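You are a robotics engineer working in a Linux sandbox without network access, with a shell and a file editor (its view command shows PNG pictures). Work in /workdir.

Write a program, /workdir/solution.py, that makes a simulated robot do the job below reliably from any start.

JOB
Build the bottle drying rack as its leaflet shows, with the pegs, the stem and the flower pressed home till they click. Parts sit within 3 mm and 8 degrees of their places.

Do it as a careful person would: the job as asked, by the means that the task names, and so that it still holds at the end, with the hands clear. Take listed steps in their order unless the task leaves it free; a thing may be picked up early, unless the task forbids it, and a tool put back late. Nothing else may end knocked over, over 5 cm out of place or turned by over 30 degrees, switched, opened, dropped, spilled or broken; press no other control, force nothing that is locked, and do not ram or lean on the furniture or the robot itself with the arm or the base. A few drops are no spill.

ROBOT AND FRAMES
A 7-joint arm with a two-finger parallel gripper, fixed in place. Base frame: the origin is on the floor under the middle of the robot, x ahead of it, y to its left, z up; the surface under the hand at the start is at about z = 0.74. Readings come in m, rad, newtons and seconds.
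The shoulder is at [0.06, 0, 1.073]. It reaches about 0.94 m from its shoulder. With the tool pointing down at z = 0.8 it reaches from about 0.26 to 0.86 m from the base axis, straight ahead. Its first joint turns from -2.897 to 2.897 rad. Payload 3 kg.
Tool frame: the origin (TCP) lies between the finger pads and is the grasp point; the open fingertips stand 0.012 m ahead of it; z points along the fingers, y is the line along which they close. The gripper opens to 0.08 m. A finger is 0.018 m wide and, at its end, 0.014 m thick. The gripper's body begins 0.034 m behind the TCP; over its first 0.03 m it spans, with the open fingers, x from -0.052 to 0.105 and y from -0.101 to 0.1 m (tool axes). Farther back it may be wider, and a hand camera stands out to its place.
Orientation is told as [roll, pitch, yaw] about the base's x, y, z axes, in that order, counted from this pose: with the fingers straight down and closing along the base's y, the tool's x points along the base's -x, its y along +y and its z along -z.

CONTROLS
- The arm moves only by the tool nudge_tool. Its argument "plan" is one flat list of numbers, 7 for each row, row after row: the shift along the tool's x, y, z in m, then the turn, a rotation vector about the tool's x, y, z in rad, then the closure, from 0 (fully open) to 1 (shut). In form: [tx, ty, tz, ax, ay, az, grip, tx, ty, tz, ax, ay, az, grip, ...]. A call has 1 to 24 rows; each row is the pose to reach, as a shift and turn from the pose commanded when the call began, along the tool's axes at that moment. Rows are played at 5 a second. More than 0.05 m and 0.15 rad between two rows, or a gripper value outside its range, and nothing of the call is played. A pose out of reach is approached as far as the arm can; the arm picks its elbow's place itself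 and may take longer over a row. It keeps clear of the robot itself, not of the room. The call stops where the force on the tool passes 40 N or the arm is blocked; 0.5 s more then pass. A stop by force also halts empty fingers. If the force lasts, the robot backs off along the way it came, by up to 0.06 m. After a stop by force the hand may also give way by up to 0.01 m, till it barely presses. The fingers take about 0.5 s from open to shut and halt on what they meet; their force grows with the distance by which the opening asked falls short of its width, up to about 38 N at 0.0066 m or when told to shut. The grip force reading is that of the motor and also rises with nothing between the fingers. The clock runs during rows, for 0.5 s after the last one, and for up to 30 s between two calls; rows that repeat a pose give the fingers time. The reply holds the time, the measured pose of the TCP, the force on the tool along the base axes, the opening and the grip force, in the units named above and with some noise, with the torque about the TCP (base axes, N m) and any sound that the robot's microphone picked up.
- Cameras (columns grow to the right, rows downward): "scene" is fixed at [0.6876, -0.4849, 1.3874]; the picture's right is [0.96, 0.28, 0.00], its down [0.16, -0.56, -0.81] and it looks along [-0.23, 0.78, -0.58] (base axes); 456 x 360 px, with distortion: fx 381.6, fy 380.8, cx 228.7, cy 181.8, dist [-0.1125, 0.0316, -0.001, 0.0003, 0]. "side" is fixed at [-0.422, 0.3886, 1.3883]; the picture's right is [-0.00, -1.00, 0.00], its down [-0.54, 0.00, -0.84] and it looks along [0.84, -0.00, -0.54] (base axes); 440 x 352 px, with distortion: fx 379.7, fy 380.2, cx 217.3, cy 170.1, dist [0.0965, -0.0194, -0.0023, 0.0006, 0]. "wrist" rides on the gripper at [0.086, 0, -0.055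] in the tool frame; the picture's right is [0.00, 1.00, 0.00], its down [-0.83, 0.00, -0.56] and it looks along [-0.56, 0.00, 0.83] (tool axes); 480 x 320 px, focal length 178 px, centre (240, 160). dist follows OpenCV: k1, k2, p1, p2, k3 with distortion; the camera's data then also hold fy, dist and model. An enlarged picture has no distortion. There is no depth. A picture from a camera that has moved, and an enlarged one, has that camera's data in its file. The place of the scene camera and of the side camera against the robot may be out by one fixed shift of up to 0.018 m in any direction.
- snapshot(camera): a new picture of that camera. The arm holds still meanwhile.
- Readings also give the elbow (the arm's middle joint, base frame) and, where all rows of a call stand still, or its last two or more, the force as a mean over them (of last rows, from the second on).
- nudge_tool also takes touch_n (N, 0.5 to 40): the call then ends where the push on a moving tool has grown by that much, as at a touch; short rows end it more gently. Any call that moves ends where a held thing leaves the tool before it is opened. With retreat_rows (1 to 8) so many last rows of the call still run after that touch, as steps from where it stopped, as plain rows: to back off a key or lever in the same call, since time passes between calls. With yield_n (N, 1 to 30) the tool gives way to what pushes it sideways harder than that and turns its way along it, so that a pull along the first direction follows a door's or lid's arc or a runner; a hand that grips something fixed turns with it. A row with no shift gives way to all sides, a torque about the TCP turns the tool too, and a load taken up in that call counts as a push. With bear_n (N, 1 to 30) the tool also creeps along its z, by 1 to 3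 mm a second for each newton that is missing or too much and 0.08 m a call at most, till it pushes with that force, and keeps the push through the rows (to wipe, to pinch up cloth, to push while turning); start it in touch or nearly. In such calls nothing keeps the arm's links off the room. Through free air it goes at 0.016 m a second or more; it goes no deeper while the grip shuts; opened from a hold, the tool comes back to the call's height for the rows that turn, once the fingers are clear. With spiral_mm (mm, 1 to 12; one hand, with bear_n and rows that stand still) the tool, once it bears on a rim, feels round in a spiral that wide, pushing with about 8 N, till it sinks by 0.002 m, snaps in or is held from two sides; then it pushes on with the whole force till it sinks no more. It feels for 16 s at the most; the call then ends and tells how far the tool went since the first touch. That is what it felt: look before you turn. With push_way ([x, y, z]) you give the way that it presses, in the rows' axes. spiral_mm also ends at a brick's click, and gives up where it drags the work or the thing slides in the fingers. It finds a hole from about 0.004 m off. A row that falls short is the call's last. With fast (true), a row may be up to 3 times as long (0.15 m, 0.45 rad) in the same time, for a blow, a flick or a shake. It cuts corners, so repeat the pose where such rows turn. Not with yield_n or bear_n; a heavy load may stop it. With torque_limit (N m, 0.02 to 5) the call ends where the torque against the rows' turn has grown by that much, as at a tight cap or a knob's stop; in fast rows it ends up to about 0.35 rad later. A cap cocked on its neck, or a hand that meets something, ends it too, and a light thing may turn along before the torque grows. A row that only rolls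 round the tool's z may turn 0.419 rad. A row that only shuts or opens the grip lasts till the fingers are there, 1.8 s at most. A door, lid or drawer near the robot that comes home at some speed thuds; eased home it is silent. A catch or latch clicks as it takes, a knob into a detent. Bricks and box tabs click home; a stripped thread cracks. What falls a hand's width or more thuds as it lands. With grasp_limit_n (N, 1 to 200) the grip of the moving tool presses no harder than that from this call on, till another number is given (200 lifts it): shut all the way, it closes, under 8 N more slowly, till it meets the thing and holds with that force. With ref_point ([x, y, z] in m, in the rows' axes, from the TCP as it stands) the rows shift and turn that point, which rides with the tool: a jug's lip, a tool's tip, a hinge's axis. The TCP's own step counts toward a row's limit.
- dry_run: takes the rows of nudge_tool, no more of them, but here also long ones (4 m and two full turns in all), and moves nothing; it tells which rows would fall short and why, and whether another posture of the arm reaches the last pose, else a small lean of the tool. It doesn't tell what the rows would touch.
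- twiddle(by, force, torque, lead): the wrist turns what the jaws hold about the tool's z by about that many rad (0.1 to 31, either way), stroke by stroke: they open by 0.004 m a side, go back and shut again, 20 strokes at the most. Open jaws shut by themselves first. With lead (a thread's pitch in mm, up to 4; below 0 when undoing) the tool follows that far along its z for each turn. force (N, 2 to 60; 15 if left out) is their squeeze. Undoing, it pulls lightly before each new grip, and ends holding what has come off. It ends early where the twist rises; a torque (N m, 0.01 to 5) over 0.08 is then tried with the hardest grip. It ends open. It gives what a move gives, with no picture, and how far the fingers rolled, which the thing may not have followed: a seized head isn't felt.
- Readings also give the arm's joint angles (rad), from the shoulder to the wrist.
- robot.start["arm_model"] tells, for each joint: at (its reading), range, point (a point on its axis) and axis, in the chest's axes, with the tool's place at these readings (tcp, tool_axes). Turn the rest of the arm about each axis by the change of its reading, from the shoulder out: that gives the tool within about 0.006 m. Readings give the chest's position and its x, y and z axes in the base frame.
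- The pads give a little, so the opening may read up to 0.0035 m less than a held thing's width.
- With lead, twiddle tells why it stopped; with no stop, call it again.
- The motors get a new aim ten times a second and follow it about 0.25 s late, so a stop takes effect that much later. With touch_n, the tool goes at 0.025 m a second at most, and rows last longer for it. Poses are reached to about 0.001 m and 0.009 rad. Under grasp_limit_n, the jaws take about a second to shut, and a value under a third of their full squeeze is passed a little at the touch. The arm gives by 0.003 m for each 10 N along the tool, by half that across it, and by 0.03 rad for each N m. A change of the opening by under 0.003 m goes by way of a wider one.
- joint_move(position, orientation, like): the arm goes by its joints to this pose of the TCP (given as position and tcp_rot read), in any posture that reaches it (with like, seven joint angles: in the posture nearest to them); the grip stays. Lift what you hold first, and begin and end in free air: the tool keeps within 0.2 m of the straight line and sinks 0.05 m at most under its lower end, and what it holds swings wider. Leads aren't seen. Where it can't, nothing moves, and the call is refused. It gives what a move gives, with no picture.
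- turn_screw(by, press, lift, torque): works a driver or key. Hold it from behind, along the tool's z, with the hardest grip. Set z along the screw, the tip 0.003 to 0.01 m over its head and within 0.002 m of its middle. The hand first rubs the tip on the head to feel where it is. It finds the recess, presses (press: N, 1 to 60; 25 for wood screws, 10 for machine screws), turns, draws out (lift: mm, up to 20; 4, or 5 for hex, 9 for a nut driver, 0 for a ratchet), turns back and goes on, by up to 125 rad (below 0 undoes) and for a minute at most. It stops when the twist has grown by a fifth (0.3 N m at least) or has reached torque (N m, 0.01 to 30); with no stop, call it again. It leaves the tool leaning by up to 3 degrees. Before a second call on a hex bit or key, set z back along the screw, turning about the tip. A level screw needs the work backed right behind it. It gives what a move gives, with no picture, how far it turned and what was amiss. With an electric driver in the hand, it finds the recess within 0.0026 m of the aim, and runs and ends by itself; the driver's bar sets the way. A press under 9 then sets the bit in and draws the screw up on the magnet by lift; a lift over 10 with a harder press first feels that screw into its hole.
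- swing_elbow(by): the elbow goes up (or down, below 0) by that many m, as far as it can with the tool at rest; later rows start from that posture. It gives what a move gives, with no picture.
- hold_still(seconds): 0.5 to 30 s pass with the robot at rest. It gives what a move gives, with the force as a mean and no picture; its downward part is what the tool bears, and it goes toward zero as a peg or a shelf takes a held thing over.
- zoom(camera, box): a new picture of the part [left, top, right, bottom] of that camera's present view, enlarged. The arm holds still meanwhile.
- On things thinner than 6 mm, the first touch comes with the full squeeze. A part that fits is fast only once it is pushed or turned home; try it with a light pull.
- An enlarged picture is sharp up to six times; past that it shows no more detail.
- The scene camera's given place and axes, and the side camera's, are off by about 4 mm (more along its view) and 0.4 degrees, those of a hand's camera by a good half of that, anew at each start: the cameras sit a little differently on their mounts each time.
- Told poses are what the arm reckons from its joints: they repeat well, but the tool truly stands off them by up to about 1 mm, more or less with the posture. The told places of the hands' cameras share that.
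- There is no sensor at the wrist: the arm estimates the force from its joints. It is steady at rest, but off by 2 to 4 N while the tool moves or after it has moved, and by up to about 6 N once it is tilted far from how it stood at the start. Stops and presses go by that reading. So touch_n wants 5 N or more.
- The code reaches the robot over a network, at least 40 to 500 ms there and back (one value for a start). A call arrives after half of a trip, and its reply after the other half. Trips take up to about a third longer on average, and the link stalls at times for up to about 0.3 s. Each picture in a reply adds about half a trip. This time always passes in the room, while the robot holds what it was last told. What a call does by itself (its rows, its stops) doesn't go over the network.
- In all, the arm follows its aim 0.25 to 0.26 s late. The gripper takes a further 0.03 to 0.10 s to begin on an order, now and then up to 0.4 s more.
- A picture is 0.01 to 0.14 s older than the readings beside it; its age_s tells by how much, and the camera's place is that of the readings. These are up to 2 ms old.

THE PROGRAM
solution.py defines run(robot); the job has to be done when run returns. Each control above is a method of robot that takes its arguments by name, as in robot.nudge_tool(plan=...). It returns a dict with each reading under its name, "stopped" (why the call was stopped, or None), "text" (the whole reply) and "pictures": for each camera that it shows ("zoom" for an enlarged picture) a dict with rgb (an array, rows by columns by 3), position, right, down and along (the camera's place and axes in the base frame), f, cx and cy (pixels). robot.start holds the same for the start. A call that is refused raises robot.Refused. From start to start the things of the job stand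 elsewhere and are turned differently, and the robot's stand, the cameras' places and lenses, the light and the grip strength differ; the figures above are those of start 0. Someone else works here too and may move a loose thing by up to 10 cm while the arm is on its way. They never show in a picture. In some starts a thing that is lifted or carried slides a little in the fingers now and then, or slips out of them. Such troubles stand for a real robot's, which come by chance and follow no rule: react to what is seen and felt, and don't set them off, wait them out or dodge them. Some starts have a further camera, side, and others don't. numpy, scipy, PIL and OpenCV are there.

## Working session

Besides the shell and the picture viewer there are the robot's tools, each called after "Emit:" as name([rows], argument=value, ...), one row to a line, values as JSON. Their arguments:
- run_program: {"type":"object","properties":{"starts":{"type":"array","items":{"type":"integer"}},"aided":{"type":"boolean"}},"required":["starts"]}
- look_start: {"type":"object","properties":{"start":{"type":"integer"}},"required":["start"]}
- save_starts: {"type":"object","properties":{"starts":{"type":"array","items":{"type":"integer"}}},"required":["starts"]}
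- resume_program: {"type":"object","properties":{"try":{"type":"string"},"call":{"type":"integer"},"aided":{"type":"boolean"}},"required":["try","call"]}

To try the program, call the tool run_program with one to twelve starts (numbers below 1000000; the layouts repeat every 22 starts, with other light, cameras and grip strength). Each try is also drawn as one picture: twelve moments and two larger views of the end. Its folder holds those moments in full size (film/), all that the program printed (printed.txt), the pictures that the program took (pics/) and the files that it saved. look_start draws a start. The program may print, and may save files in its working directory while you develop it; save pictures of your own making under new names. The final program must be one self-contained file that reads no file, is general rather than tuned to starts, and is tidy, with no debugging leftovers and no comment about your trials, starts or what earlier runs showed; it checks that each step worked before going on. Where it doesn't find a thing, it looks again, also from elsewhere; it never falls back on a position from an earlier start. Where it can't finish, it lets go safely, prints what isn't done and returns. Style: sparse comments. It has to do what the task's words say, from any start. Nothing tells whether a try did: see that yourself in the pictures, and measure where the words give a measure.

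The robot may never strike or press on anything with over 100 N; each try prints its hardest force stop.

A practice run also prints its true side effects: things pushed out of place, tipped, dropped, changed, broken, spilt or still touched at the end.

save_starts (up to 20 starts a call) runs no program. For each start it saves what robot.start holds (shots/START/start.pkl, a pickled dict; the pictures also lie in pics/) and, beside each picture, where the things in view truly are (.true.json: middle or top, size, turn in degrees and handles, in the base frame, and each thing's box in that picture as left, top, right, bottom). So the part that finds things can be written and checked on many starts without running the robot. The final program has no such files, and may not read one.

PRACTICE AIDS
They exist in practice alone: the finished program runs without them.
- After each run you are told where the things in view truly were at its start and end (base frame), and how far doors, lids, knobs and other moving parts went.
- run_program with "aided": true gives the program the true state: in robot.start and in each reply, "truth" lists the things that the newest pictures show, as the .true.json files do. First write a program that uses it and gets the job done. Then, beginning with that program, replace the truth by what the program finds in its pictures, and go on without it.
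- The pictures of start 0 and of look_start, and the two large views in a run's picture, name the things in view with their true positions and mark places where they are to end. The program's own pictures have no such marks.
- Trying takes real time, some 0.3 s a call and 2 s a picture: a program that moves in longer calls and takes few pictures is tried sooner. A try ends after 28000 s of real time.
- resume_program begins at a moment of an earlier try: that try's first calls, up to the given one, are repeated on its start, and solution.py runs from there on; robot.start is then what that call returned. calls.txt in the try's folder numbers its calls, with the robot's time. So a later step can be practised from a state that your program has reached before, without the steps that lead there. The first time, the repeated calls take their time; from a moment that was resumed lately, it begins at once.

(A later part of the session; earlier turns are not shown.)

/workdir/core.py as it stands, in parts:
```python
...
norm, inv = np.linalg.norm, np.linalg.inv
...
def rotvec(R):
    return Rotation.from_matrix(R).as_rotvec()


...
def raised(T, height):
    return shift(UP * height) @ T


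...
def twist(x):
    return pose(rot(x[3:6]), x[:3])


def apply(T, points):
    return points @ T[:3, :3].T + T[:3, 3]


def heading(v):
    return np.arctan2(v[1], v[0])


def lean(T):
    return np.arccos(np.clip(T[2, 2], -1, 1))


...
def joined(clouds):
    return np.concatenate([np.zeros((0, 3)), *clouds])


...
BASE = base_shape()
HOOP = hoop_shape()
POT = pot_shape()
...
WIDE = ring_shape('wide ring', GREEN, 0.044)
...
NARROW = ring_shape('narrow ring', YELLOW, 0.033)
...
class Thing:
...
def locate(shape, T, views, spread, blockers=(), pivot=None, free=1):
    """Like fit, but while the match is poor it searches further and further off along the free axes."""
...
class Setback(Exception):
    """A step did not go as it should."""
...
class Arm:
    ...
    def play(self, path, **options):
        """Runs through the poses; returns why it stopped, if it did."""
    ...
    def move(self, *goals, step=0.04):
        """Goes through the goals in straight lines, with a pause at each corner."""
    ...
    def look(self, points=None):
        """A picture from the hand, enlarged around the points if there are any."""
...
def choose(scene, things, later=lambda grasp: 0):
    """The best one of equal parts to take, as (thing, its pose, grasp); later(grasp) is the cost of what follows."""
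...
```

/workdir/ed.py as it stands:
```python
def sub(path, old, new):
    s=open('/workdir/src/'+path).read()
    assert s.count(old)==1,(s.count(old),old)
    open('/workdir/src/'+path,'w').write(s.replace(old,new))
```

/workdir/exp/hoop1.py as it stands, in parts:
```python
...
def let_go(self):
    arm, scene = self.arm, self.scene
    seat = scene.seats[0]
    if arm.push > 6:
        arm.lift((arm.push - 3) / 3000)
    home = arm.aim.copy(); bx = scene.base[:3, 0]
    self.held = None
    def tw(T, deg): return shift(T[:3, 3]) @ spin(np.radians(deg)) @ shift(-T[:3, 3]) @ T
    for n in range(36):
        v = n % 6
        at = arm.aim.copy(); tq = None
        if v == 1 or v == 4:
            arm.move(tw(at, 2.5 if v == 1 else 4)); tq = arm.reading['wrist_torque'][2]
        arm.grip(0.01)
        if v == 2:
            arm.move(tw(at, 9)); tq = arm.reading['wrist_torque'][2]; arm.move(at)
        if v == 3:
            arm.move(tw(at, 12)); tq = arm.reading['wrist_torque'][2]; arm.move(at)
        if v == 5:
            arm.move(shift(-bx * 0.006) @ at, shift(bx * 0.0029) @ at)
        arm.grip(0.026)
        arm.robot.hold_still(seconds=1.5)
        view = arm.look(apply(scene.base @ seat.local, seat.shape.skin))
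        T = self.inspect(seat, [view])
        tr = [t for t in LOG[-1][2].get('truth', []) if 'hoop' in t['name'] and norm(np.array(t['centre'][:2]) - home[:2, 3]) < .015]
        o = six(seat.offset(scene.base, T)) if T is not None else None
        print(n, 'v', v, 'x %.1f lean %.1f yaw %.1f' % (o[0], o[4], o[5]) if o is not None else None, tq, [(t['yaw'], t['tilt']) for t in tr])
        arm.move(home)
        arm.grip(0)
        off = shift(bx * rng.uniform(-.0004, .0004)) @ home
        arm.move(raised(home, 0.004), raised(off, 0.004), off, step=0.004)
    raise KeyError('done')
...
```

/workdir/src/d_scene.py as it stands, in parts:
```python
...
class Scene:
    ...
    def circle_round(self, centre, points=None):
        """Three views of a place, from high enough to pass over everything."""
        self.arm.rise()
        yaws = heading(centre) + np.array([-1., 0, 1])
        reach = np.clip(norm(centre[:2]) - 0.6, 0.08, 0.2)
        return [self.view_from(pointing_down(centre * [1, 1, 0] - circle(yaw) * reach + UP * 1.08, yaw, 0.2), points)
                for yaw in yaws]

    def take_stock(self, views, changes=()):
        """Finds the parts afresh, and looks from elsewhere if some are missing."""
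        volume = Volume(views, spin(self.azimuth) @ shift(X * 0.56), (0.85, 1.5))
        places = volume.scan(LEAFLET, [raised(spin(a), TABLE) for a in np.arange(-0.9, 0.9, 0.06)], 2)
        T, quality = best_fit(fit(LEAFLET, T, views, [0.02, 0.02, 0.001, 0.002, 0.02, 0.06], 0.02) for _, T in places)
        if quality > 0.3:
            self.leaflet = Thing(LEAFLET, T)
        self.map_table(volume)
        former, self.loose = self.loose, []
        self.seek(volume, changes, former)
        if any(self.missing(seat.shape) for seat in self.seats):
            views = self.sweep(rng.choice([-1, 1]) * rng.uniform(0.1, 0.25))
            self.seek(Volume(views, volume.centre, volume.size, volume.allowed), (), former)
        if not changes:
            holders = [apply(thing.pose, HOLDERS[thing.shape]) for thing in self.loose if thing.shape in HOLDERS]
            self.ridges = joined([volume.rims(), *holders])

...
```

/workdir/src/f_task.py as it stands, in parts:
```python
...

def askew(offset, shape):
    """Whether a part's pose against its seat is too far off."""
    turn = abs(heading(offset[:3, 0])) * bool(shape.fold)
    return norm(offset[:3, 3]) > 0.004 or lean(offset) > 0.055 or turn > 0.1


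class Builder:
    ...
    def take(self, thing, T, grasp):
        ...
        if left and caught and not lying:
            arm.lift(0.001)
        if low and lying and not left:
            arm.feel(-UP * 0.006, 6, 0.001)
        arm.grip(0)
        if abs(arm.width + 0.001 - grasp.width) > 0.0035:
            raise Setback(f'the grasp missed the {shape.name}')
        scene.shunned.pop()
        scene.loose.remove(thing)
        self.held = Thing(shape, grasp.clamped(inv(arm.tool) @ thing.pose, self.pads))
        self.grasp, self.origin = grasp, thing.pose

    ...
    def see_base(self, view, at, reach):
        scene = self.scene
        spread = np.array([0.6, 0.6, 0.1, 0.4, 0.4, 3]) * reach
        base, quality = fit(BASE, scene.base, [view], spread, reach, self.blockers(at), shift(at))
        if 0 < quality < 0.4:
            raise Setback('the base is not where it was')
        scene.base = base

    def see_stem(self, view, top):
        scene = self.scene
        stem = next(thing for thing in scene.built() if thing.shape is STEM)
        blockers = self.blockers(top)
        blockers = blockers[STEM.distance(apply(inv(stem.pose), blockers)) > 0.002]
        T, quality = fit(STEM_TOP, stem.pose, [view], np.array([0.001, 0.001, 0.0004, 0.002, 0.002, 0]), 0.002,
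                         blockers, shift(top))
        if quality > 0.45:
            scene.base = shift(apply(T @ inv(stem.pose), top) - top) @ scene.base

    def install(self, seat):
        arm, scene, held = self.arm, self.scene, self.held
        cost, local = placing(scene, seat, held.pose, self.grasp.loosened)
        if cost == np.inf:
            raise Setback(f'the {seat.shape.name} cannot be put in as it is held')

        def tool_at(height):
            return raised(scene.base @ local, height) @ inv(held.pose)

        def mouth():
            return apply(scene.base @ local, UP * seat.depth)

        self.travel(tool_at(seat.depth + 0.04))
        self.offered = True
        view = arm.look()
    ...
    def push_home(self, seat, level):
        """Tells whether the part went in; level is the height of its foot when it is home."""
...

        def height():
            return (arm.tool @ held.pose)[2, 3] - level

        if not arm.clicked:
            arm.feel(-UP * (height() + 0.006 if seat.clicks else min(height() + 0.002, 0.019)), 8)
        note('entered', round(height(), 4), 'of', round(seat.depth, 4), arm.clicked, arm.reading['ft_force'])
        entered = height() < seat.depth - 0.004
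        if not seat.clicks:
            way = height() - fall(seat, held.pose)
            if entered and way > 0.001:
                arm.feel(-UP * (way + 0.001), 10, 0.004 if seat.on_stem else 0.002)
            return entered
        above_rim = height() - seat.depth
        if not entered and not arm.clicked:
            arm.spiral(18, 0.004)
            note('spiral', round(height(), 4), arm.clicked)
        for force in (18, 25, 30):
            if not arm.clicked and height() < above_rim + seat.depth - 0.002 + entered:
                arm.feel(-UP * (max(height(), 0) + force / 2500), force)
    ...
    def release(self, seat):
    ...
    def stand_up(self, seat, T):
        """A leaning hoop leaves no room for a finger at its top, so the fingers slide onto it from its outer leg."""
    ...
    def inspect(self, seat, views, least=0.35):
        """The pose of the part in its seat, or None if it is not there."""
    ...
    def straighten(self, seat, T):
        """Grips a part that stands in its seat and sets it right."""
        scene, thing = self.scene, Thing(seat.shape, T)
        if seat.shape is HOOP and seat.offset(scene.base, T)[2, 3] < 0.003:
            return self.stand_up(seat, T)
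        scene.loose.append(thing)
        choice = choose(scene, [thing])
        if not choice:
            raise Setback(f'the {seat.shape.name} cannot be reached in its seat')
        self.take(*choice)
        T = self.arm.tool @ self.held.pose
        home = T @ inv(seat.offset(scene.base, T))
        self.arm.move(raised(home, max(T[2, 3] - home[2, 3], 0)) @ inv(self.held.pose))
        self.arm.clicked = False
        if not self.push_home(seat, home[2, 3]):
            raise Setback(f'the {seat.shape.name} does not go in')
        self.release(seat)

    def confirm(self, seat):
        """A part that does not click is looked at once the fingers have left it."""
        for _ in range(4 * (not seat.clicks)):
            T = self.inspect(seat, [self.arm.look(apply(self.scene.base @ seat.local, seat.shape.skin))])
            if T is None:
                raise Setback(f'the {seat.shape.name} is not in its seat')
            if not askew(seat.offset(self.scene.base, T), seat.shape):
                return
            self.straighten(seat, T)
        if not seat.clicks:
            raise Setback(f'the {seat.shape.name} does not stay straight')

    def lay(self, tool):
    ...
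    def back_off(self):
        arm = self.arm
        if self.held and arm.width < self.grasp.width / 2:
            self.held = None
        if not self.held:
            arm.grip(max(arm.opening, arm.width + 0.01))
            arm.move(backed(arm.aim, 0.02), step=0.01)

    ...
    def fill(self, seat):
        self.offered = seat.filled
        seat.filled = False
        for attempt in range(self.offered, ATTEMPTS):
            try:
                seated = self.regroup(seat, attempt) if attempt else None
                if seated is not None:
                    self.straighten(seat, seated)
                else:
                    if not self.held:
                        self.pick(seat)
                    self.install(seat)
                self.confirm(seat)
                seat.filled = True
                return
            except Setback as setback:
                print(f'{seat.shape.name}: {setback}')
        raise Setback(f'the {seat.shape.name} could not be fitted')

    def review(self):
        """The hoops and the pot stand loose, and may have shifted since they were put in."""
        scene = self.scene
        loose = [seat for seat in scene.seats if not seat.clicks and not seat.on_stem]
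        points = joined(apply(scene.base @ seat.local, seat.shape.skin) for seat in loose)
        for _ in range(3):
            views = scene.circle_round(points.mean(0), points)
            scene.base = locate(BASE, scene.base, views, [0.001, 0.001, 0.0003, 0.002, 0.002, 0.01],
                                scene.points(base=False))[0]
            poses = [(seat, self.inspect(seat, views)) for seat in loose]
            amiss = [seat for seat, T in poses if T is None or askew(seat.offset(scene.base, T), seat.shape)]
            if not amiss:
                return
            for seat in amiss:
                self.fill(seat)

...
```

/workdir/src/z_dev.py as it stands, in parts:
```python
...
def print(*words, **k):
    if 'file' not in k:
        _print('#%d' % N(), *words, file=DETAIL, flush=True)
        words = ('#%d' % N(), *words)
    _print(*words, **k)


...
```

```bash
cd /workdir && cat src/e_plan.py src/z_dev.py
```

```text
# ---------------------------------------------------------------- planning

# A place to take a part at: the tool's yaw there (None for any), the line that the pads touch, and the slack at each.
Hold = collections.namedtuple('Hold', 'point width yaw along slack cost', defaults=(0., UP, 0.005, 0.))


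def shaft(width, heights, slack):
    return [Hold(UP * z, width, slack=slack - 0.002 * bool(i), cost=0.15 * i ** 0.4) for i, z in enumerate(heights)]


def bars(width, heights, at=(0, 0), cost=0.):
    return [Hold(np.r_[at, z], width, None, cost=cost) for z in heights]


def branches(ring):
    return [Hold(0.3 * rod.a + 0.7 * rod.b, 0.006, None, unit(rod.b - rod.a), cost=0.5)
            for _, rod in ring.solids if isinstance(rod, Rod)]


STANDING = {
    HOOP: [Hold(UP * 0.073, 0.008, TURN / 4, Y, 0.009), Hold(UP * 0.052, 0.074, slack=0.003, cost=0.8)]
    + [Hold(Y * y + UP * 0.05, 0.008, slack=0.007, cost=0.9) for y in (0.033, -0.033)],
    POT: [Hold(UP * z, 0.054, slack=0.012, cost=cost) for z, cost in ((0.066, 0), (0.075, 0.1), (0.082, 0.25))],
    SHORT: shaft(0.0124, (0.065, 0.048), 0.009),
    TALL: shaft(0.0124, (0.11, 0.085), 0.009),
    STEM: shaft(0.012, (0.174, 0.148, 0.11), 0.009),
    WIDE: [Hold(UP * 0.029, 0.025, slack=0.006), Hold(UP * 0.033 + X * 0.031, 0.069, TURN / 2, Y, cost=0.9)]
    + [Hold(UP * 0.032, 0.025, yaw, cost=0.15) for yaw in np.arange(1, 4) * TURN / 16],
    SLEEVE: shaft(0.021, (0.034, 0.026), 0.008),
    NARROW: [Hold(UP * 0.029, 0.025), Hold(UP * 0.035, 0.073, TURN / 8, slack=0.0035, cost=0.3)]
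    + [Hold(UP * 0.032, 0.025, yaw, slack=0.0045, cost=0.15) for yaw in (-0.24, 0.24)],
    FLOWER: [Hold(UP * 0.016, 0.04, side * TURN / 4, Y, 0.009) for side in (1, -1)]}
FALLEN = {
    HOOP: [Hold(UP * 0.054, 0.074, slack=0.003), Hold(UP * 0.072, 0.008, None, Y, cost=0.2)]
    + [bar for y in (0.033, -0.033) for bar in bars(0.008, (0.052, 0.035, 0.015), (0, y), 0.1)],
    POT: bars(0.054, (0.075, 0.06, 0.04, 0.02, 0.005)),
    SHORT: bars(0.0124, np.arange(0.076, 0.025, -0.012)),
    TALL: bars(0.0124, np.arange(0.121, 0.025, -0.013)),
    STEM: bars(0.012, np.arange(0.182, 0.095, -0.014)) + bars(0.0184, np.arange(0.076, 0.015, -0.01), cost=0.2),
    WIDE: bars(0.025, (0.022, 0.013, 0.004)) + branches(WIDE),
    SLEEVE: bars(0.021, (0.033, 0.02)),
    NARROW: bars(0.025, (0.022, 0.013, 0.004)) + branches(NARROW),
    FLOWER: bars(0.0246, [0.003]) + [Hold(UP * 0.017, 0.04, a, circle(a)) for a in (np.arange(5) + 1.25) * TURN / 5]}
APPROACH = 0.034


class Grasp:
    """A hold with the tool's pose in the part's frame."""

    def __init__(self, hold, local, cost):
        self.point, self.width, self.along = hold.point, hold.width, hold.along
        self.local, self.cost = local, hold.cost + cost
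        self.opening, self.loosened = min(self.width + 2 * hold.slack, WIDEST), min(self.width + 0.01, WIDEST)

    def fits(self, shape):
        own = apply(inv(self.local), shape.skin)
        return (box_distance(hand_boxes(self.opening), own).min() > 0.001
                and box_distance(hand_boxes(self.width + 0.006), own).min() > -0.0005)

    def catches(self, shape, T):
        """Whether the pads would close on the part, with this pose in the tool frame."""
        pad = grid((-0.008, self.width / 2 - 0.002, -0.011), (0.008, self.width / 2 - 0.002, 0.009), 0.002)
        return shape.distance(apply(inv(T), np.r_[pad, pad * [1, -1, 1]])).min() < 0

    def contact(self, T):
        """The frame in which the part at this pose is touched: x along the line of contact, y across the pads."""
        across = np.cross(self.local[:3, 1], self.along)
        return T @ pose(np.c_[self.along, self.local[:3, 1], -across], self.point)

    def clamped(self, T, middle):
        """The part's pose in the tool frame once the pads have centred and squared it."""
        point, along = apply(T, self.point), T[:3, :3] @ self.along
        square = rot(np.cross(along, unit(along * [1, 0, 1])))
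        return pose(square, [point[0], middle, point[2]]) @ shift(-point) @ T


@functools.cache
def grasps(shape):
    """For a standing part, the best first."""
    pitches = np.r_[0.15, np.arange(0.3, 0.52, 0.03), 0.58, 0.68, 0.8, 0.95]
    options = [Grasp(hold, pointing_down(hold.point, hold.yaw, pitch), 0.6 * pitch ** 2 + 0.1 * abs(pitch))
               for hold in STANDING[shape] for pitch in np.r_[0, pitches, -pitches]]
    return sorted((grasp for grasp in options if grasp.fits(shape)), key=lambda grasp: grasp.cost)


def fallen_grasps(shape, T, floor):
    """The fingers close nearly level. Where the part lies low, only the pads' corners get at it."""
    for hold in FALLEN[shape]:
        point, along = apply(T, hold.point), T[:3, :3] @ hold.along
        if hold.yaw is None:
            ways = rot(np.outer(np.arange(24) * TURN / 24, along)) @ unit(np.cross(along, UP + 1e-6 * X))
        else:
            ways = np.outer([1, -1], T[:3, :3] @ circle(hold.yaw + TURN / 4))
        for across, pitch in itertools.product(ways[abs(ways[:, 2]) < 0.35], np.arange(-0.6, 1.3, 0.1)):
            down = unit(across * across[2] - UP)
            tool = pose(np.c_[np.cross(across, down), across, down], point) @ spin(pitch, Y)
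            corner = np.array([-0.009 * np.clip(3 * tool[2, 0], -1, 1), 0, 0.012])
            excess = floor + 0.0003 - lowest(tool, hand_boxes(hold.width + 2 * hold.slack)[:6])
            least = max(excess / -(tool[2, :3] @ corner), 0)
            for share in {least, max(least, 0.7)} if least < 0.82 else ():
                grasp = Grasp(hold, inv(T) @ tool @ shift(-share * corner), 0.4 * share ** 2 + 0.5 * abs(across[2]))
                if grasp.fits(shape):
                    yield grasp


def lowest(tool, boxes):
    return apply(tool, joined(map(corners, boxes)))[:, 2].min()


def room(tool, opening, points, floor=TABLE):
    """The gaps around the fingers, and around the rest of the hand and the wrist."""
    boxes, rods = hand_boxes(opening), links(tool)
    q = apply(inv(tool), points)
    q = q[(abs(q - [0.03, 0, -0.06]) < [0.12, 0.14, 0.13]).all(1)]
    bottom = min(min(rod.a[2], rod.b[2]) - rod.radius for rod in rods)
    high = points[points[:, 2] > bottom - 0.04]
    below = min(bottom, lowest(tool, boxes[6:])) - floor - 0.003
    return (box_distance(boxes[:6], q).min(initial=1),
            min(box_distance(boxes[6:], q).min(initial=below), *[rod.distance(high).min(initial=1) for rod in rods]))


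class Site:
    """The surroundings of a place where the hand has to work while it sees a target.

    It comes and goes from above, so the space under the rings counts as taken.
    """

    def __init__(self, scene, target, but=(), floor=TABLE):
        self.target, self.floor, self.shunned = target, floor, scene.shunned
        shadows = [thing.skin[::2] - UP * depth for thing in scene.built() if thing.shape in (WIDE, NARROW)
                   for depth in (0.025, 0.05, 0.075)]
        points = near(joined([scene.points(but), *shadows]), target[0], 0.4)
        self.points = points[points[:, 2] > floor + 0.001]
        self.doubt, self.ridges = near(scene.doubt, target[0], 0.3), near(scene.ridges, target[0], 0.1)
        self.screens = near(scene.points(but, base=False), target[0], 0.16)

    def cost(self, tool, opening, lift):
        tilt, yaw = posture(tool)
        if abs(yaw) > 2.65 or norm(tilt) > 1.3 or lowest(tool, hand_boxes(opening)[:6]) < self.floor:
            return np.inf
        reach, fold = max(norm(stretch(T)) for T in (tool, raised(tool, 0.12))), norm(stretch(tool)[:2])
        if reach > FARTHEST or fold < NEAREST:
            return np.inf
        gaps = [room(T, opening, self.points, self.floor) for T in [tool, backed(tool, APPROACH)][:1 + (norm(tilt) > 0.35)]]
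        gap = (np.array(gaps) * [2.5, 1]).min()
        if gap < 0.001:
            return np.inf
        eye = (raised(tool, lift) @ MOUNT)[:3, 3]
        blind = np.mean([Rod(eye, point, 0.004).distance(self.screens).min(initial=1) < 0 for point in self.target])
        walls, ridges = (box_distance(hand_boxes(opening), apply(inv(tool), points))
                         for points in (self.doubt, self.ridges))
        wrist = ramp(wrist_room(tool, self.points), 0, -0.05) * (0.2 + ramp(forearm(tool)[1], 0.35, 0.15))
        tried = sum(np.exp(-norm((tool - T)[:3] * [1.5, 1.5, 1.5, 25]) ** 2) for T in self.shunned)
        return (np.exp(-gap / 0.008) + 0.3 * blind + wrist + tried + 0.7 * ramp(ridges.min(initial=1), 0.004, -0.002)
                + ramp(walls.min(initial=1), 0.05, -0.005) ** 2 + 0.003 * (walls < 0.01).sum()
                + 0.1 * ramp(abs(yaw), 2.2, 2.65) + 0.2 * ramp(max(reach - FARTHEST, NEAREST - fold), -0.03, 0)
                + 0.5 * ramp(norm(tilt), 0.7, 1.3) + 0.01 * abs(yaw + TURN / 8))


def cheapest(options):
    return min(options, key=lambda option: option[0])


def fall(seat, held):
    """How far above its seat a part has to be let go, so that the stem stays clear of the hand."""
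    axis = np.linspace(-UP * 0.05, UP * (seat.depth - 0.004), 40)
    for height in np.arange(0, seat.depth - 0.012, 0.002) if seat.on_stem else []:
        if box_distance(hand_boxes(0.03)[6:], apply(held, axis - UP * height)).min() > 0.009:
            return height
    return max(seat.depth - 0.012, 0) * seat.on_stem


def placing(scene, seat, held, opening):
    """The best turn to put a part in its seat in, as (cost, pose in the base's frame)."""
    home = scene.base @ seat.local
    site = Site(scene, apply(home, circle(np.arange(6) * TURN / 6) * 0.008 + UP * seat.depth))
    if seat.on_stem:
        site.points, site.screens = (points[norm(points[:, :2] - home[:2, 3], axis=1) > 0.011]
                                     for points in (site.points, site.screens))
    height = fall(seat, held)
    return cheapest((site.cost(raised(home @ turn, height) @ inv(held), opening, seat.depth + 0.012 - height),
                     seat.local @ turn) for turn in seat.shape.symmetries())


def laying(scene, held, opening):
    """The best way to set a part down on the free place, as (cost, tool pose).

    A slender part is laid flat where a leaning hand gets at it, any other as upright as it gets.
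    """
    site, boxes, options = Site(scene, scene.free[None]), hand_boxes(opening), []
    slender = held.shape in (HOOP, SHORT, TALL, STEM)
    for pitch in np.arange(-0.8, 1.3, 0.1):
        tool = pointing_down(0, 0, pitch)
        tool = raised(tool, TABLE - apply(tool, held.skin)[:, 2].min())
        drop = TABLE - min(lowest(tool, boxes[6:]) - 0.014, lowest(tool, boxes[:6]) - 0.001, TABLE)
        if drop < 0.035:
            options.append((3 * abs(lean(tool @ held.pose) - slender * TURN / 4) + 25 * drop, raised(tool, drop)))
    best = np.inf, None
    for (cost, tool), yaw in itertools.product(sorted(options, key=lambda option: option[0]), np.arange(6) * TURN / 6):
        if cost < best[0]:
            tool = shift(scene.free * [1, 1, 0]) @ spin(yaw + heading(scene.free)) @ tool
            T = tool @ held.pose
            again = pointing_down([*apply(T, UP * held.shape.height)[:2], TABLE + 0.02], heading(T[:3, 2]), 0.75)
            cost += site.cost(tool, opening, 0) + slender * min(site.cost(again, opening, 0), 3)
            best = cheapest([best, (cost, tool)])
    return best


def pick_site(scene, thing):
    target = apply(thing.pose, np.outer([0.5, 0.2, 0.9], UP * thing.shape.height))
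    on_base = (abs(apply(inv(scene.base), thing.skin)[:, :2]) < [0.16, 0.1]).all()
    floor = np.clip(thing.skin[:, 2].min() - 0.001, TABLE + PLATE * on_base, TABLE + PLATE)
    return Site(scene, target, [thing], floor)


def offers(thing, floor, usual):
    """Grasps, each with the part's equal poses that it may be used in."""
    poses = [thing.pose] + [thing.pose @ raised(spin(TURN / 2, X), SLEEVE.height)] * (thing.shape is SLEEVE)
    upright = min(poses, key=lean)
    if not usual:
        return [(grasp, [T]) for T in poses for grasp in fallen_grasps(thing.shape, T, floor)]
    return [(grasp, upright @ np.array(thing.shape.symmetries())) for grasp in grasps(thing.shape) if lean(upright) < 0.5]


def choose(scene, things, later=lambda grasp: 0):
    """The best one of equal parts to take, as (thing, its pose, grasp); later(grasp) is the cost of what follows."""
    later = functools.cache(later)
    best, choice = np.inf, None
    sites = [pick_site(scene, thing) for thing in things]
    for usual in (True, False):
        options = [(*offer, thing, site) for thing, site in zip(things, sites) for offer in offers(thing, site.floor, usual)]
        for grasp, poses, thing, site in sorted(options, key=lambda option: option[0].cost):
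            if grasp.cost >= best:
                break
            cost, T = cheapest((site.cost(T @ grasp.local, grasp.opening, APPROACH), T) for T in poses)
            if cost + grasp.cost < best:
                cost += grasp.cost + later(grasp)
                if cost < best:
                    best, choice = cost, (thing, T, grasp)
        if choice:
            return choice


def hindrances(scene, things):
    """The loose parts that keep the hand from the things."""
    for other in scene.loose:
        cleared = copy.copy(scene)
        cleared.loose = [thing for thing in scene.loose if thing is not other]
        close = [thing for thing in things if thing is not other and norm(thing.middle - other.middle) < 0.25]
        if choose(cleared, close):
            yield other


def removal(scene, things):
    """The choice for the first of the things that can be taken to the free place."""
    for thing in things:
        choice = choose(scene, [thing], lambda grasp: laying(scene, Thing(thing.shape, inv(grasp.local)), grasp.opening)[0])
        if choice:
            return choice


def headroom(scene, start, goal, opening, held):
    """The least height at which the hand and its load get from over the start to over the goal."""
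    points = np.r_[scene.points(), scene.doubt]
    height = max(start[2, 3], goal[2, 3])

    def blocked(tool, around):
        if held:
            skin, load = held.shape.skin, tool @ held.pose
            gap = box_distance([[skin.min(0) - UP * 0.012, skin.max(0)]], apply(inv(load), around)).min(initial=1)
            if min(gap, apply(load, skin)[:, 2].min() - TABLE - 0.015) < 0.016:
                return True
        return min(room(tool, opening, around)) < 0.016 or norm(stretch(tool)) < NEAREST

    for tool in [start] + line(start, goal, 0.02):
        around = near(points, tool[:3, 3], 0.4)
        while height < HIGH + 0.1 and blocked(within_reach(raised(tool, height - tool[2, 3])), around):
            height += 0.008
    return height


# ---- development logging (not part of the final program)
import pickle, time, os, traceback
np.set_printoptions(precision=4, suppress=True, linewidth=200)
_run, _fit, _choose, _headroom = run, fit, choose, headroom
LOG, FITS, SPENT, STATES = [], [], {}, {}
RESUME, ONLY, BASECALL, HOOK = None, None, 0, None
SHAPES = {s.name: s for s in (HOOP, POT, SHORT, TALL, STEM, WIDE, SLEEVE, NARROW, FLOWER)}
DETAIL = open('detail.txt', 'w')


def six(T):
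    return np.r_[T[:3, 3] * 1e3, np.degrees(rotvec(T[:3, :3]))].round(1)


def N():
    return BASECALL + len(LOG) - 1


def say(*words):
    print('#%d' % N(), *words, file=DETAIL, flush=True)


def note(*words):
    say('  ', *words)


_print = print
MAXSET, MAXT, NSET = 4, 800, [0]


class Enough(BaseException):
    pass


def print(*words, **k):
    if 'file' not in k:
        _print('#%d' % N(), *words, file=DETAIL, flush=True)
        words = ('#%d' % N(), *words)
    _print(*words, **k)


_Setback_init = Setback.__init__


def _counted(self, *a):
    _Setback_init(self, *a)
    NSET[0] += 1
    if NSET[0] > MAXSET:
        raise Enough(*a)


Setback.__init__ = _counted


class Spy:
    def __init__(self, robot):
        self.robot, self.start, self.Refused = robot, robot.start, robot.Refused
        LOG.append(('start', {}, robot.start))

    def __getattr__(self, name):
        def call(**k):
            t0 = time.time()
            r = getattr(self.robot, name)(**k)
            SPENT[name] = SPENT.get(name, 0) + time.time() - t0
            LOG.append((name, k, r))
            if r.get('t', 0) > MAXT:
                raise Enough('time')
            if r.get('stopped') or r.get('heard'):
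                say('     t=%s' % r.get('t'), name, (r.get('stopped') or '').replace('the force on the tool changed by as much as was asked', 'touch')[:90], '| heard', r.get('heard'), r.get('position'), r.get('ft_force'), r.get('grip_width'))
            return r
        return call


def overlay(view, shape, T, T0, text):
    z = 2
    im = cv2.resize(np.uint8(view.rgb[..., ::-1] * (.75 + .25 * view.clear[..., None])), None, fx=z, fy=z, interpolation=cv2.INTER_CUBIC)
    P = shape.outline(apply(inv(T), view.frame[:3, 3]))[0]
    for u in view.project(apply(T, P))[0]:
        if abs(u).max() < 3000:
            cv2.circle(im, tuple(np.round((u + .5) * z - .5).astype(int).tolist()), 1, (255, 0, 0), -1)
    cv2.putText(im, text, (5, 40), 0, .7, (0, 0, 255), 2)
    return im


def fit(shape, T, views, spread, reach, blockers=(), pivot=None):
    T2, q = _fit(shape, T, views, spread, reach, blockers, pivot)
    if len(views) < 5:
        at = T[:3, 3] if pivot is None or shape not in (BASE, STEM) else pivot[:3, 3]
        D = T2 @ inv(T); R = views[-1].tool[:3, :3]
        n = len(FITS); FITS.append(0)
        say('     fit%03d %s q %.2f reach %.3f d(tool) %s mm rot %s deg z %.4f' % (n, shape.name, q, reach, np.round(R.T @ (apply(D, at) - at) * 1e3, 1), np.round(np.degrees(R.T @ rotvec(D[:3, :3])), 1), T2[2, 3]))
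        os.makedirs('fits', exist_ok=True)
        cv2.imwrite('fits/%03d.jpg' % n, overlay(views[-1], shape, T2, T, '%03d %s %.2f' % (n, shape.name, q)), [1, 75])
    return T2, q


def choose(scene, things, later=lambda grasp: 0):
    t0 = time.time()
    choice = _choose(scene, things, later)
    if choice:
        thing, T, grasp = choice
        tool = T @ grasp.local
        say(thing.shape.name, 'at', T[:3, 3], 'lean %.0f' % np.degrees(lean(T)), 'wrist %.2f tilt %.2f stretch %.3f room %s grasp %s %.2f later %.2f' % (posture(tool)[1], norm(posture(tool)[0]), norm(stretch(tool)), np.round(room(tool, grasp.opening, scene.points([thing])), 4), grasp.point, grasp.cost, later(grasp)), '%.1fs' % (time.time() - t0))
    return choice


def state(b):
    s, c = b.scene, b.arm.camera
    return copy.deepcopy(dict(cam=(c.f, c.size, c.mount, c.grey), base=s.base, leaflet=s.leaflet and s.leaflet.pose, doubt=s.doubt, ridges=s.ridges, azimuth=s.azimuth, free=s.free,
        loose=[(t.shape.name, t.pose) for t in s.loose], filled=[x.filled for x in s.seats], pads=b.pads, opening=b.arm.opening, aim=b.arm.aim,
        held=b.held and (b.held.shape.name, b.held.pose, b.grasp.local, b.origin)))


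def restore(b, S):
    s, c = b.scene, b.arm.camera
    c.f, c.size, c.mount, c.grey = S['cam']
    s.base, s.doubt, b.pads, b.arm.opening, b.arm.aim = S['base'], S['doubt'], S['pads'], S['opening'], S['aim']
    s.ridges = S.get('ridges', joined([]))
    s.azimuth, s.free = S.get('azimuth', heading(s.base[:3, 3])), S.get('free')
    s.leaflet = None if S['leaflet'] is None else Thing(LEAFLET, S['leaflet'])
    s.loose = [Thing(SHAPES[n], T) for n, T in S['loose']]
    for x, f in zip(s.seats, S['filled']):
        x.filled = f
    if S['held']:
        n, T, local, b.origin = S['held']
        b.held = Thing(SHAPES[n], T)
        b.grasp = min(grasps(SHAPES[n]), key=lambda g: norm(g.local - local))


def marking(name):
    inner = getattr(Builder, name)

    def outer(self, *a):
        STATES[N()] = (name, state(self))
        say('STATE', name, getattr(a[0], 'shape', LEAFLET).name if a else '')
        pickle.dump(STATES, open('states.pkl', 'wb'))
        if HOOK:
            HOOK(self, name, *a)
        return inner(self, *a)
    setattr(Builder, name, outer)


for _name in ('pick', 'install', 'regroup', 'review'):
    marking(_name)


DROPS, SEAT, PLANS, _travel = {}, [None], None, Builder.travel


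def travel(self, goal):
    if not (self.held and SEAT[0] in DROPS):
        return _travel(self, goal)
    arm, f = self.arm, DROPS.pop(SEAT[0])
    arm.unwind()
    height = headroom(self.scene, arm.aim, goal, arm.width, self.held)
    a, b = [raised(T, height - T[2, 3]) for T in (arm.aim, goal)]
    arm.move(a)
    path = line(a, b)
    k = int(f * (len(path) - 1))
    if k > 3:
        arm.play(path[:k - 3])
    rows = (path + [b] * 4)[max(k - 3, 0):k + 4]
    plan = np.reshape(arm.plan(rows), (-1, 7))
    plan[-5:, 6] = 1 - min(arm.width + 0.008, 0.08) / 0.08
    arm.reading = arm.call('nudge_tool', plan=plan.ravel().tolist())
    arm.aim = arm.tool
    arm.grip(0)
    print('DROPPED', self.held.shape.name, path[k][:3, 3], 'width', arm.width)
    raise Setback('test drop')


Builder.travel = travel


def run(robot):
    global BASECALL, RESUME, ONLY
    if PLANS:
        import zlib
        ONLY, drops = PLANS(zlib.crc32(robot.start['pictures']['wrist']['rgb'].tobytes()), robot.start)
        DROPS.update(drops)
        say('PLAN', ONLY, DROPS)
    if isinstance(RESUME, list):
        def when(r):
            return next(float(l.split()[1]) for l in open(f'/workdir/runs/{r[0]}/calls.txt') if l.startswith(f'{r[1]} '))
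        RESUME = min(RESUME, key=lambda r: abs(when(r) - robot.start['t']))
    t0 = time.time()
    try:
        spy = Spy(robot)
        if RESUME:
            BASECALL = RESUME[1]
            name, S = pickle.load(open(f'/workdir/runs/{RESUME[0]}/states.pkl', 'rb'))[RESUME[1]]
            spy.start = dict(robot.start, pictures={'wrist': dict(f=1, rgb=np.zeros((2, 2, 3)))})
            b = Builder(spy)
            restore(b, S)
        else:
            b = Builder(spy)
        if not RESUME:
            b.scene.begin()
        else:
            L = pickle.load(open(f'/workdir/runs/{RESUME[0]}/log.pkl', 'rb'))
            z = next(i for i, x in enumerate(L) if x[0] == 'zoom')
            for i in [i for i in range(z) if L[i][0] == 'snapshot'][-9:]:
                r = L[i - 1][2]
                T = pose(Rotation.from_euler('xyz', r['tcp_rot']).as_matrix() @ DOWN, r['position'])
                b.scene.first_views.append(View(b.arm.camera, L[i][2]['pictures']['wrist'], T, r['grip_width']))
        if RESUME and name == 'regroup':
            b.regroup(next(x for i, x in enumerate(b.scene.seats) if not x.filled and not (ONLY and i not in ONLY)), 1)
        for i, seat in enumerate(list(b.scene.seats)):
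            if not seat.filled and not (ONLY and i not in ONLY):
                SEAT[0] = i
                try:
                    b.fill(seat)
                except Setback as e:
                    print('GIVEN UP', e)
                    if not PLANS or seat.shape is STEM:
                        raise
                    b.withdraw()
                    b.scene.seats.remove(seat)
        if not ONLY or 17 in ONLY:
            b.review()
        print('built')
    except Enough as e:
        print('ENOUGH', e)
    except Exception:
        print(traceback.format_exc()[-600:])
    finally:
        print('calls', len(LOG), 'real %.0f s' % (time.time() - t0), 'sim', [r['t'] for n, k, r in LOG if 't' in r][-1], {k: round(v) for k, v in SPENT.items()})
        pickle.dump(LOG, open('log.pkl', 'wb'))
```

```bash
cd /workdir && cat > /tmp/e1.py <<'EOF'
from ed import sub
sub('f_task.py', '''def askew(offset, shape):
    """Whether a part's pose against its seat is too far off."""
    turn = abs(heading(offset[:3, 0])) * bool(shape.fold)
    return norm(offset[:3, 3]) > 0.004 or lean(offset) > 0.055 or turn > 0.1
''', '''def turned(offset):
    return abs(heading(offset[:3, 0])) > 0.1


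def askew(offset):
    """Whether a part's pose against its seat is too far off."""
    return norm(offset[:3, 3]) > 0.004 or lean(offset) > 0.055 or turned(offset)
''')
sub('f_task.py', '''        scene.loose.remove(thing)
''', '''        scene.loose = [other for other in scene.loose if other is not thing]
''')
sub('f_task.py', '''        scene, thing = self.scene, Thing(seat.shape, T)
        if seat.shape is HOOP and seat.offset(scene.base, T)[2, 3] < 0.003:
            return self.stand_up(seat, T)
        scene.loose.append(thing)
        choice = choose(scene, [thing])
        if not choice:
            raise Setback(f'the {seat.shape.name} cannot be reached in its seat')
        self.take(*choice)
        T = self.arm.tool @ self.held.pose
        home = T @ inv(seat.offset(scene.base, T))
        self.arm.move(raised(home, max(T[2, 3] - home[2, 3], 0)) @ inv(self.held.pose))
        self.arm.clicked = False
        if not self.push_home(seat, home[2, 3]):
            raise Setback(f'the {seat.shape.name} does not go in')
        self.release(seat)

    def confirm(self, seat):
        """A part that does not click is looked at once the fingers have left it."""
        for _ in range(4 * (not seat.clicks)):
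            T = self.inspect(seat, [self.arm.look(apply(self.scene.base @ seat.local, seat.shape.skin))])
            if T is None:
                raise Setback(f'the {seat.shape.name} is not in its seat')
            if not askew(seat.offset(self.scene.base, T), seat.shape):
                return
            self.straighten(seat, T)
        if not seat.clicks:
            raise Setback(f'the {seat.shape.name} does not stay straight')
''', '''        arm, scene = self.arm, self.scene
        if seat.shape is HOOP and seat.offset(scene.base, T)[2, 3] < 0.003:
            return self.stand_up(seat, T)
        choice = choose(scene, [Thing(seat.shape, T)])
        if not choice:
            raise Setback(f'the {seat.shape.name} cannot be reached in its seat')
        self.take(*choice)
        T = arm.tool @ self.held.pose
        offset = seat.offset(scene.base, T)
        home, error = T @ inv(offset), np.r_[offset[:2, 3], 0, rotvec(offset[:3, :3])]
        path = [raised(home @ twist(share * error), offset[2, 3]) for share in np.linspace(0.9, 0, 10)]
        arm.clicked = False
        arm.play([part @ inv(self.held.pose) for part in path], touch_n=15)
        if not self.push_home(seat, home[2, 3]):
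            raise Setback(f'the {seat.shape.name} does not go in')
        self.release(seat)

    def confirm(self, seat):
        """A part that does not click is looked at once the fingers have left it."""
        for _ in range(4):
            T = self.inspect(seat, [self.arm.look(apply(self.scene.base @ seat.local, seat.shape.skin))])
            if T is None:
                raise Setback(f'the {seat.shape.name} is not in its seat')
            if not askew(seat.offset(self.scene.base, T)):
                return
            self.straighten(seat, T)
        raise Setback(f'the {seat.shape.name} does not stay straight')
''')
sub('f_task.py', '''                self.confirm(seat)
                seat.filled = True
''', '''                if not seat.clicks:
                    self.confirm(seat)
                seat.filled = True
''')
sub('f_task.py', '''        scene = self.scene
        loose = [seat for seat in scene.seats if not seat.clicks and not seat.on_stem]
        points = joined(apply(scene.base @ seat.local, seat.shape.skin) for seat in loose)
        for _ in range(3):
            views = scene.circle_round(points.mean(0), points)
            scene.base = locate(BASE, scene.base, views, [0.001, 0.001, 0.0003, 0.002, 0.002, 0.01],
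                                scene.points(base=False))[0]
            poses = [(seat, self.inspect(seat, views)) for seat in loose]
            amiss = [seat for seat, T in poses if T is None or askew(seat.offset(scene.base, T), seat.shape)]
            if not amiss:
                return
            for seat in amiss:
                self.fill(seat)
''', '''        scene = self.scene
        for rounds_left in range(4, -1, -1):
            seats, views = scene.overview(HOOP, POT)
            scene.base = locate(BASE, scene.base, views, [0.001, 0.001, 0.0003, 0.002, 0.002, 0.01],
                                scene.points(base=False))[0]
            poses = [(seat, self.inspect(seat, views)) for seat in seats]
            amiss = [seat for seat, T in poses if T is None or askew(seat.offset(scene.base, T))]
            seats, views = scene.overview(WIDE, NARROW)
            poses = [(seat, self.inspect(seat, views, 0.5)) for seat in seats]
            rings = {seat: T for seat, T in poses if T is not None and turned(seat.offset(scene.base, T))}
            if not amiss and not rings:
                return
            if not rounds_left:
                raise Setback('not straight: ' + ', '.join(seat.shape.name for seat in [*amiss, *rings]))
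            for seat, T in rings.items():
                self.turn_back(seat, T)
            for seat in amiss:
                self.fill(seat)

    def turn_back(self, seat, T):
        """The flower keeps a ring on the stem, so it is only turned, never lifted."""
        seat.filled = False
        try:
            self.straighten(seat, T)
        except Setback as setback:
            print(f'{seat.shape.name}: {setback}')
            self.held = None
            self.back_off()
        finally:
            seat.filled = True
''')
sub('f_task.py', '''"""The hoops and the pot stand loose, and may have shifted since they were put in."""''', '''"""The parts that do not click may have shifted since they were put in."""''')
sub('d_scene.py', '''    def take_stock(self, views, changes=()):''', '''    def overview(self, *shapes):
        """The seats of these shapes, and views of them."""
        seats = [seat for seat in self.seats if seat.shape in shapes]
        points = joined(apply(self.base @ seat.local, seat.shape.skin) for seat in seats)
        return seats, self.circle_round(points.mean(0), points)

    def take_stock(self, views, changes=()):''')
EOF
python3 /tmp/e1.py; cat ed.py; cat t_plan3.py; cat t_ring.py; cat x_plans.py; cat t_end.py
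```

```text
def sub(path, old, new):
    s=open('/workdir/src/'+path).read()
    assert s.count(old)==1,(s.count(old),old)
    open('/workdir/src/'+path,'w').write(s.replace(old,new))
from t_chg import *
for run in sys.argv[1:]:
    S=pickle.load(open(f'runs/{run}/states.pkl','rb')); sc,cam=scene_of(S[min(S)][1]); out=[]
    for seat in sc.seats:
        later=lambda g: placing(sc,seat,inv(g.local),g.loosened)[0]
        c=choose(sc,[t for t in sc.loose if t.shape is seat.shape],later)
        if not c: out.append(seat.shape.name+' NONE'); seat.filled=True; continue
        th,T,g=c; tool=T@g.local; cost=pick_site(sc,th).cost(tool,g.opening,.034)
        if cost+g.cost>0.3 or later(g)>(.45 if seat.shape is HOOP else .25): out.append('%s r%.2f tilt%.2f room%s g%.2f c%.2f l%.2f'%(seat.shape.name,norm(T[:2,3]),norm(posture(tool)[0]),np.round(room(tool,g.opening,sc.points([th])),3),g.cost,cost,later(g)))
        sc.loose.remove(th); seat.filled=True
    up=[]
    for seat in sc.seats[:5]:
        seat.filled=False; g=grasps(HOOP)[0]; up.append(round(float(placing(sc,seat,inv(g.local),g.loosened)[0]),2)); seat.filled=True
    print(run,'standup',up,*out,sep=' | ')
from t_chg import *
for run in sys.argv[1:]:
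  S=pickle.load(open(f'runs/{run}/states.pkl','rb')); sc,cam=scene_of(S[max(S)][1]); sc.loose=[]
  for s in sc.seats: s.filled=True
  for i in (13,15):
    for a in (-.45,.3):
        seat=sc.seats[i]; seat.filled=False; th=Thing(seat.shape,sc.base@seat.local@spin(a)); sc.loose=[th]; t0=time.time()
        c=choose(sc,[th])
        if c:
            _,T,g=c; tool=T@g.local; site=pick_site(sc,th); home=T@spin(-a)@g.local
            print(run,seat.shape.name,a,g.point.round(3),g.width,'tilt %.2f cost %.2f end %.2f'%(norm(posture(tool)[0]),site.cost(tool,g.opening,APPROACH),site.cost(home,g.opening,APPROACH)),np.round(room(tool,g.opening,site.points,site.floor),3),'%.0fs'%(time.time()-t0))
        else: print(run,seat.shape.name,a,'NONE')
        seat.filled=True
def LAYOUT(start):
    L=pickle.load(open('/workdir/keys.pkl','rb')); c=[t for t in start['truth'] if 'base' in t['name']][0]['centre'][:2]
    return min(L,key=lambda s:norm(np.array(L[s])-c))
import sys,glob; sys.path.insert(0,'/workdir')
from dv import *
# end state against the seats, from the last truths
for d in sorted(sum([glob.glob(f'runs/{a}*') for a in sys.argv[1:]],[])):
    L=pickle.load(open(d+'/log.pkl','rb')); 
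    tr=[r['truth'] for n,k,r in L if r.get('truth')]
    if not tr: continue
    b=[t for T in tr for t in T if 'base' in t['name']][-1]; B=shift(np.r_[b['centre'][:2],.74])@spin(np.radians(b['yaw']))
    H=sorted((round(apply(inv(B),np.array(t['centre']))[0],3),t['tilt']) for t in tr[-1] if 'hoop' in t['name'])[::-1]
    R=[round((t['yaw']-b['yaw']+45)%90-45) for t in tr[-1] if 'ring' in t['name']]
    sn=sum('snap' in str(r.get('heard')) for n,k,r in L)
    print(d[5:],'hoop tilts',[h[1] for h in H],'rings',R,'snaps',sn)
```

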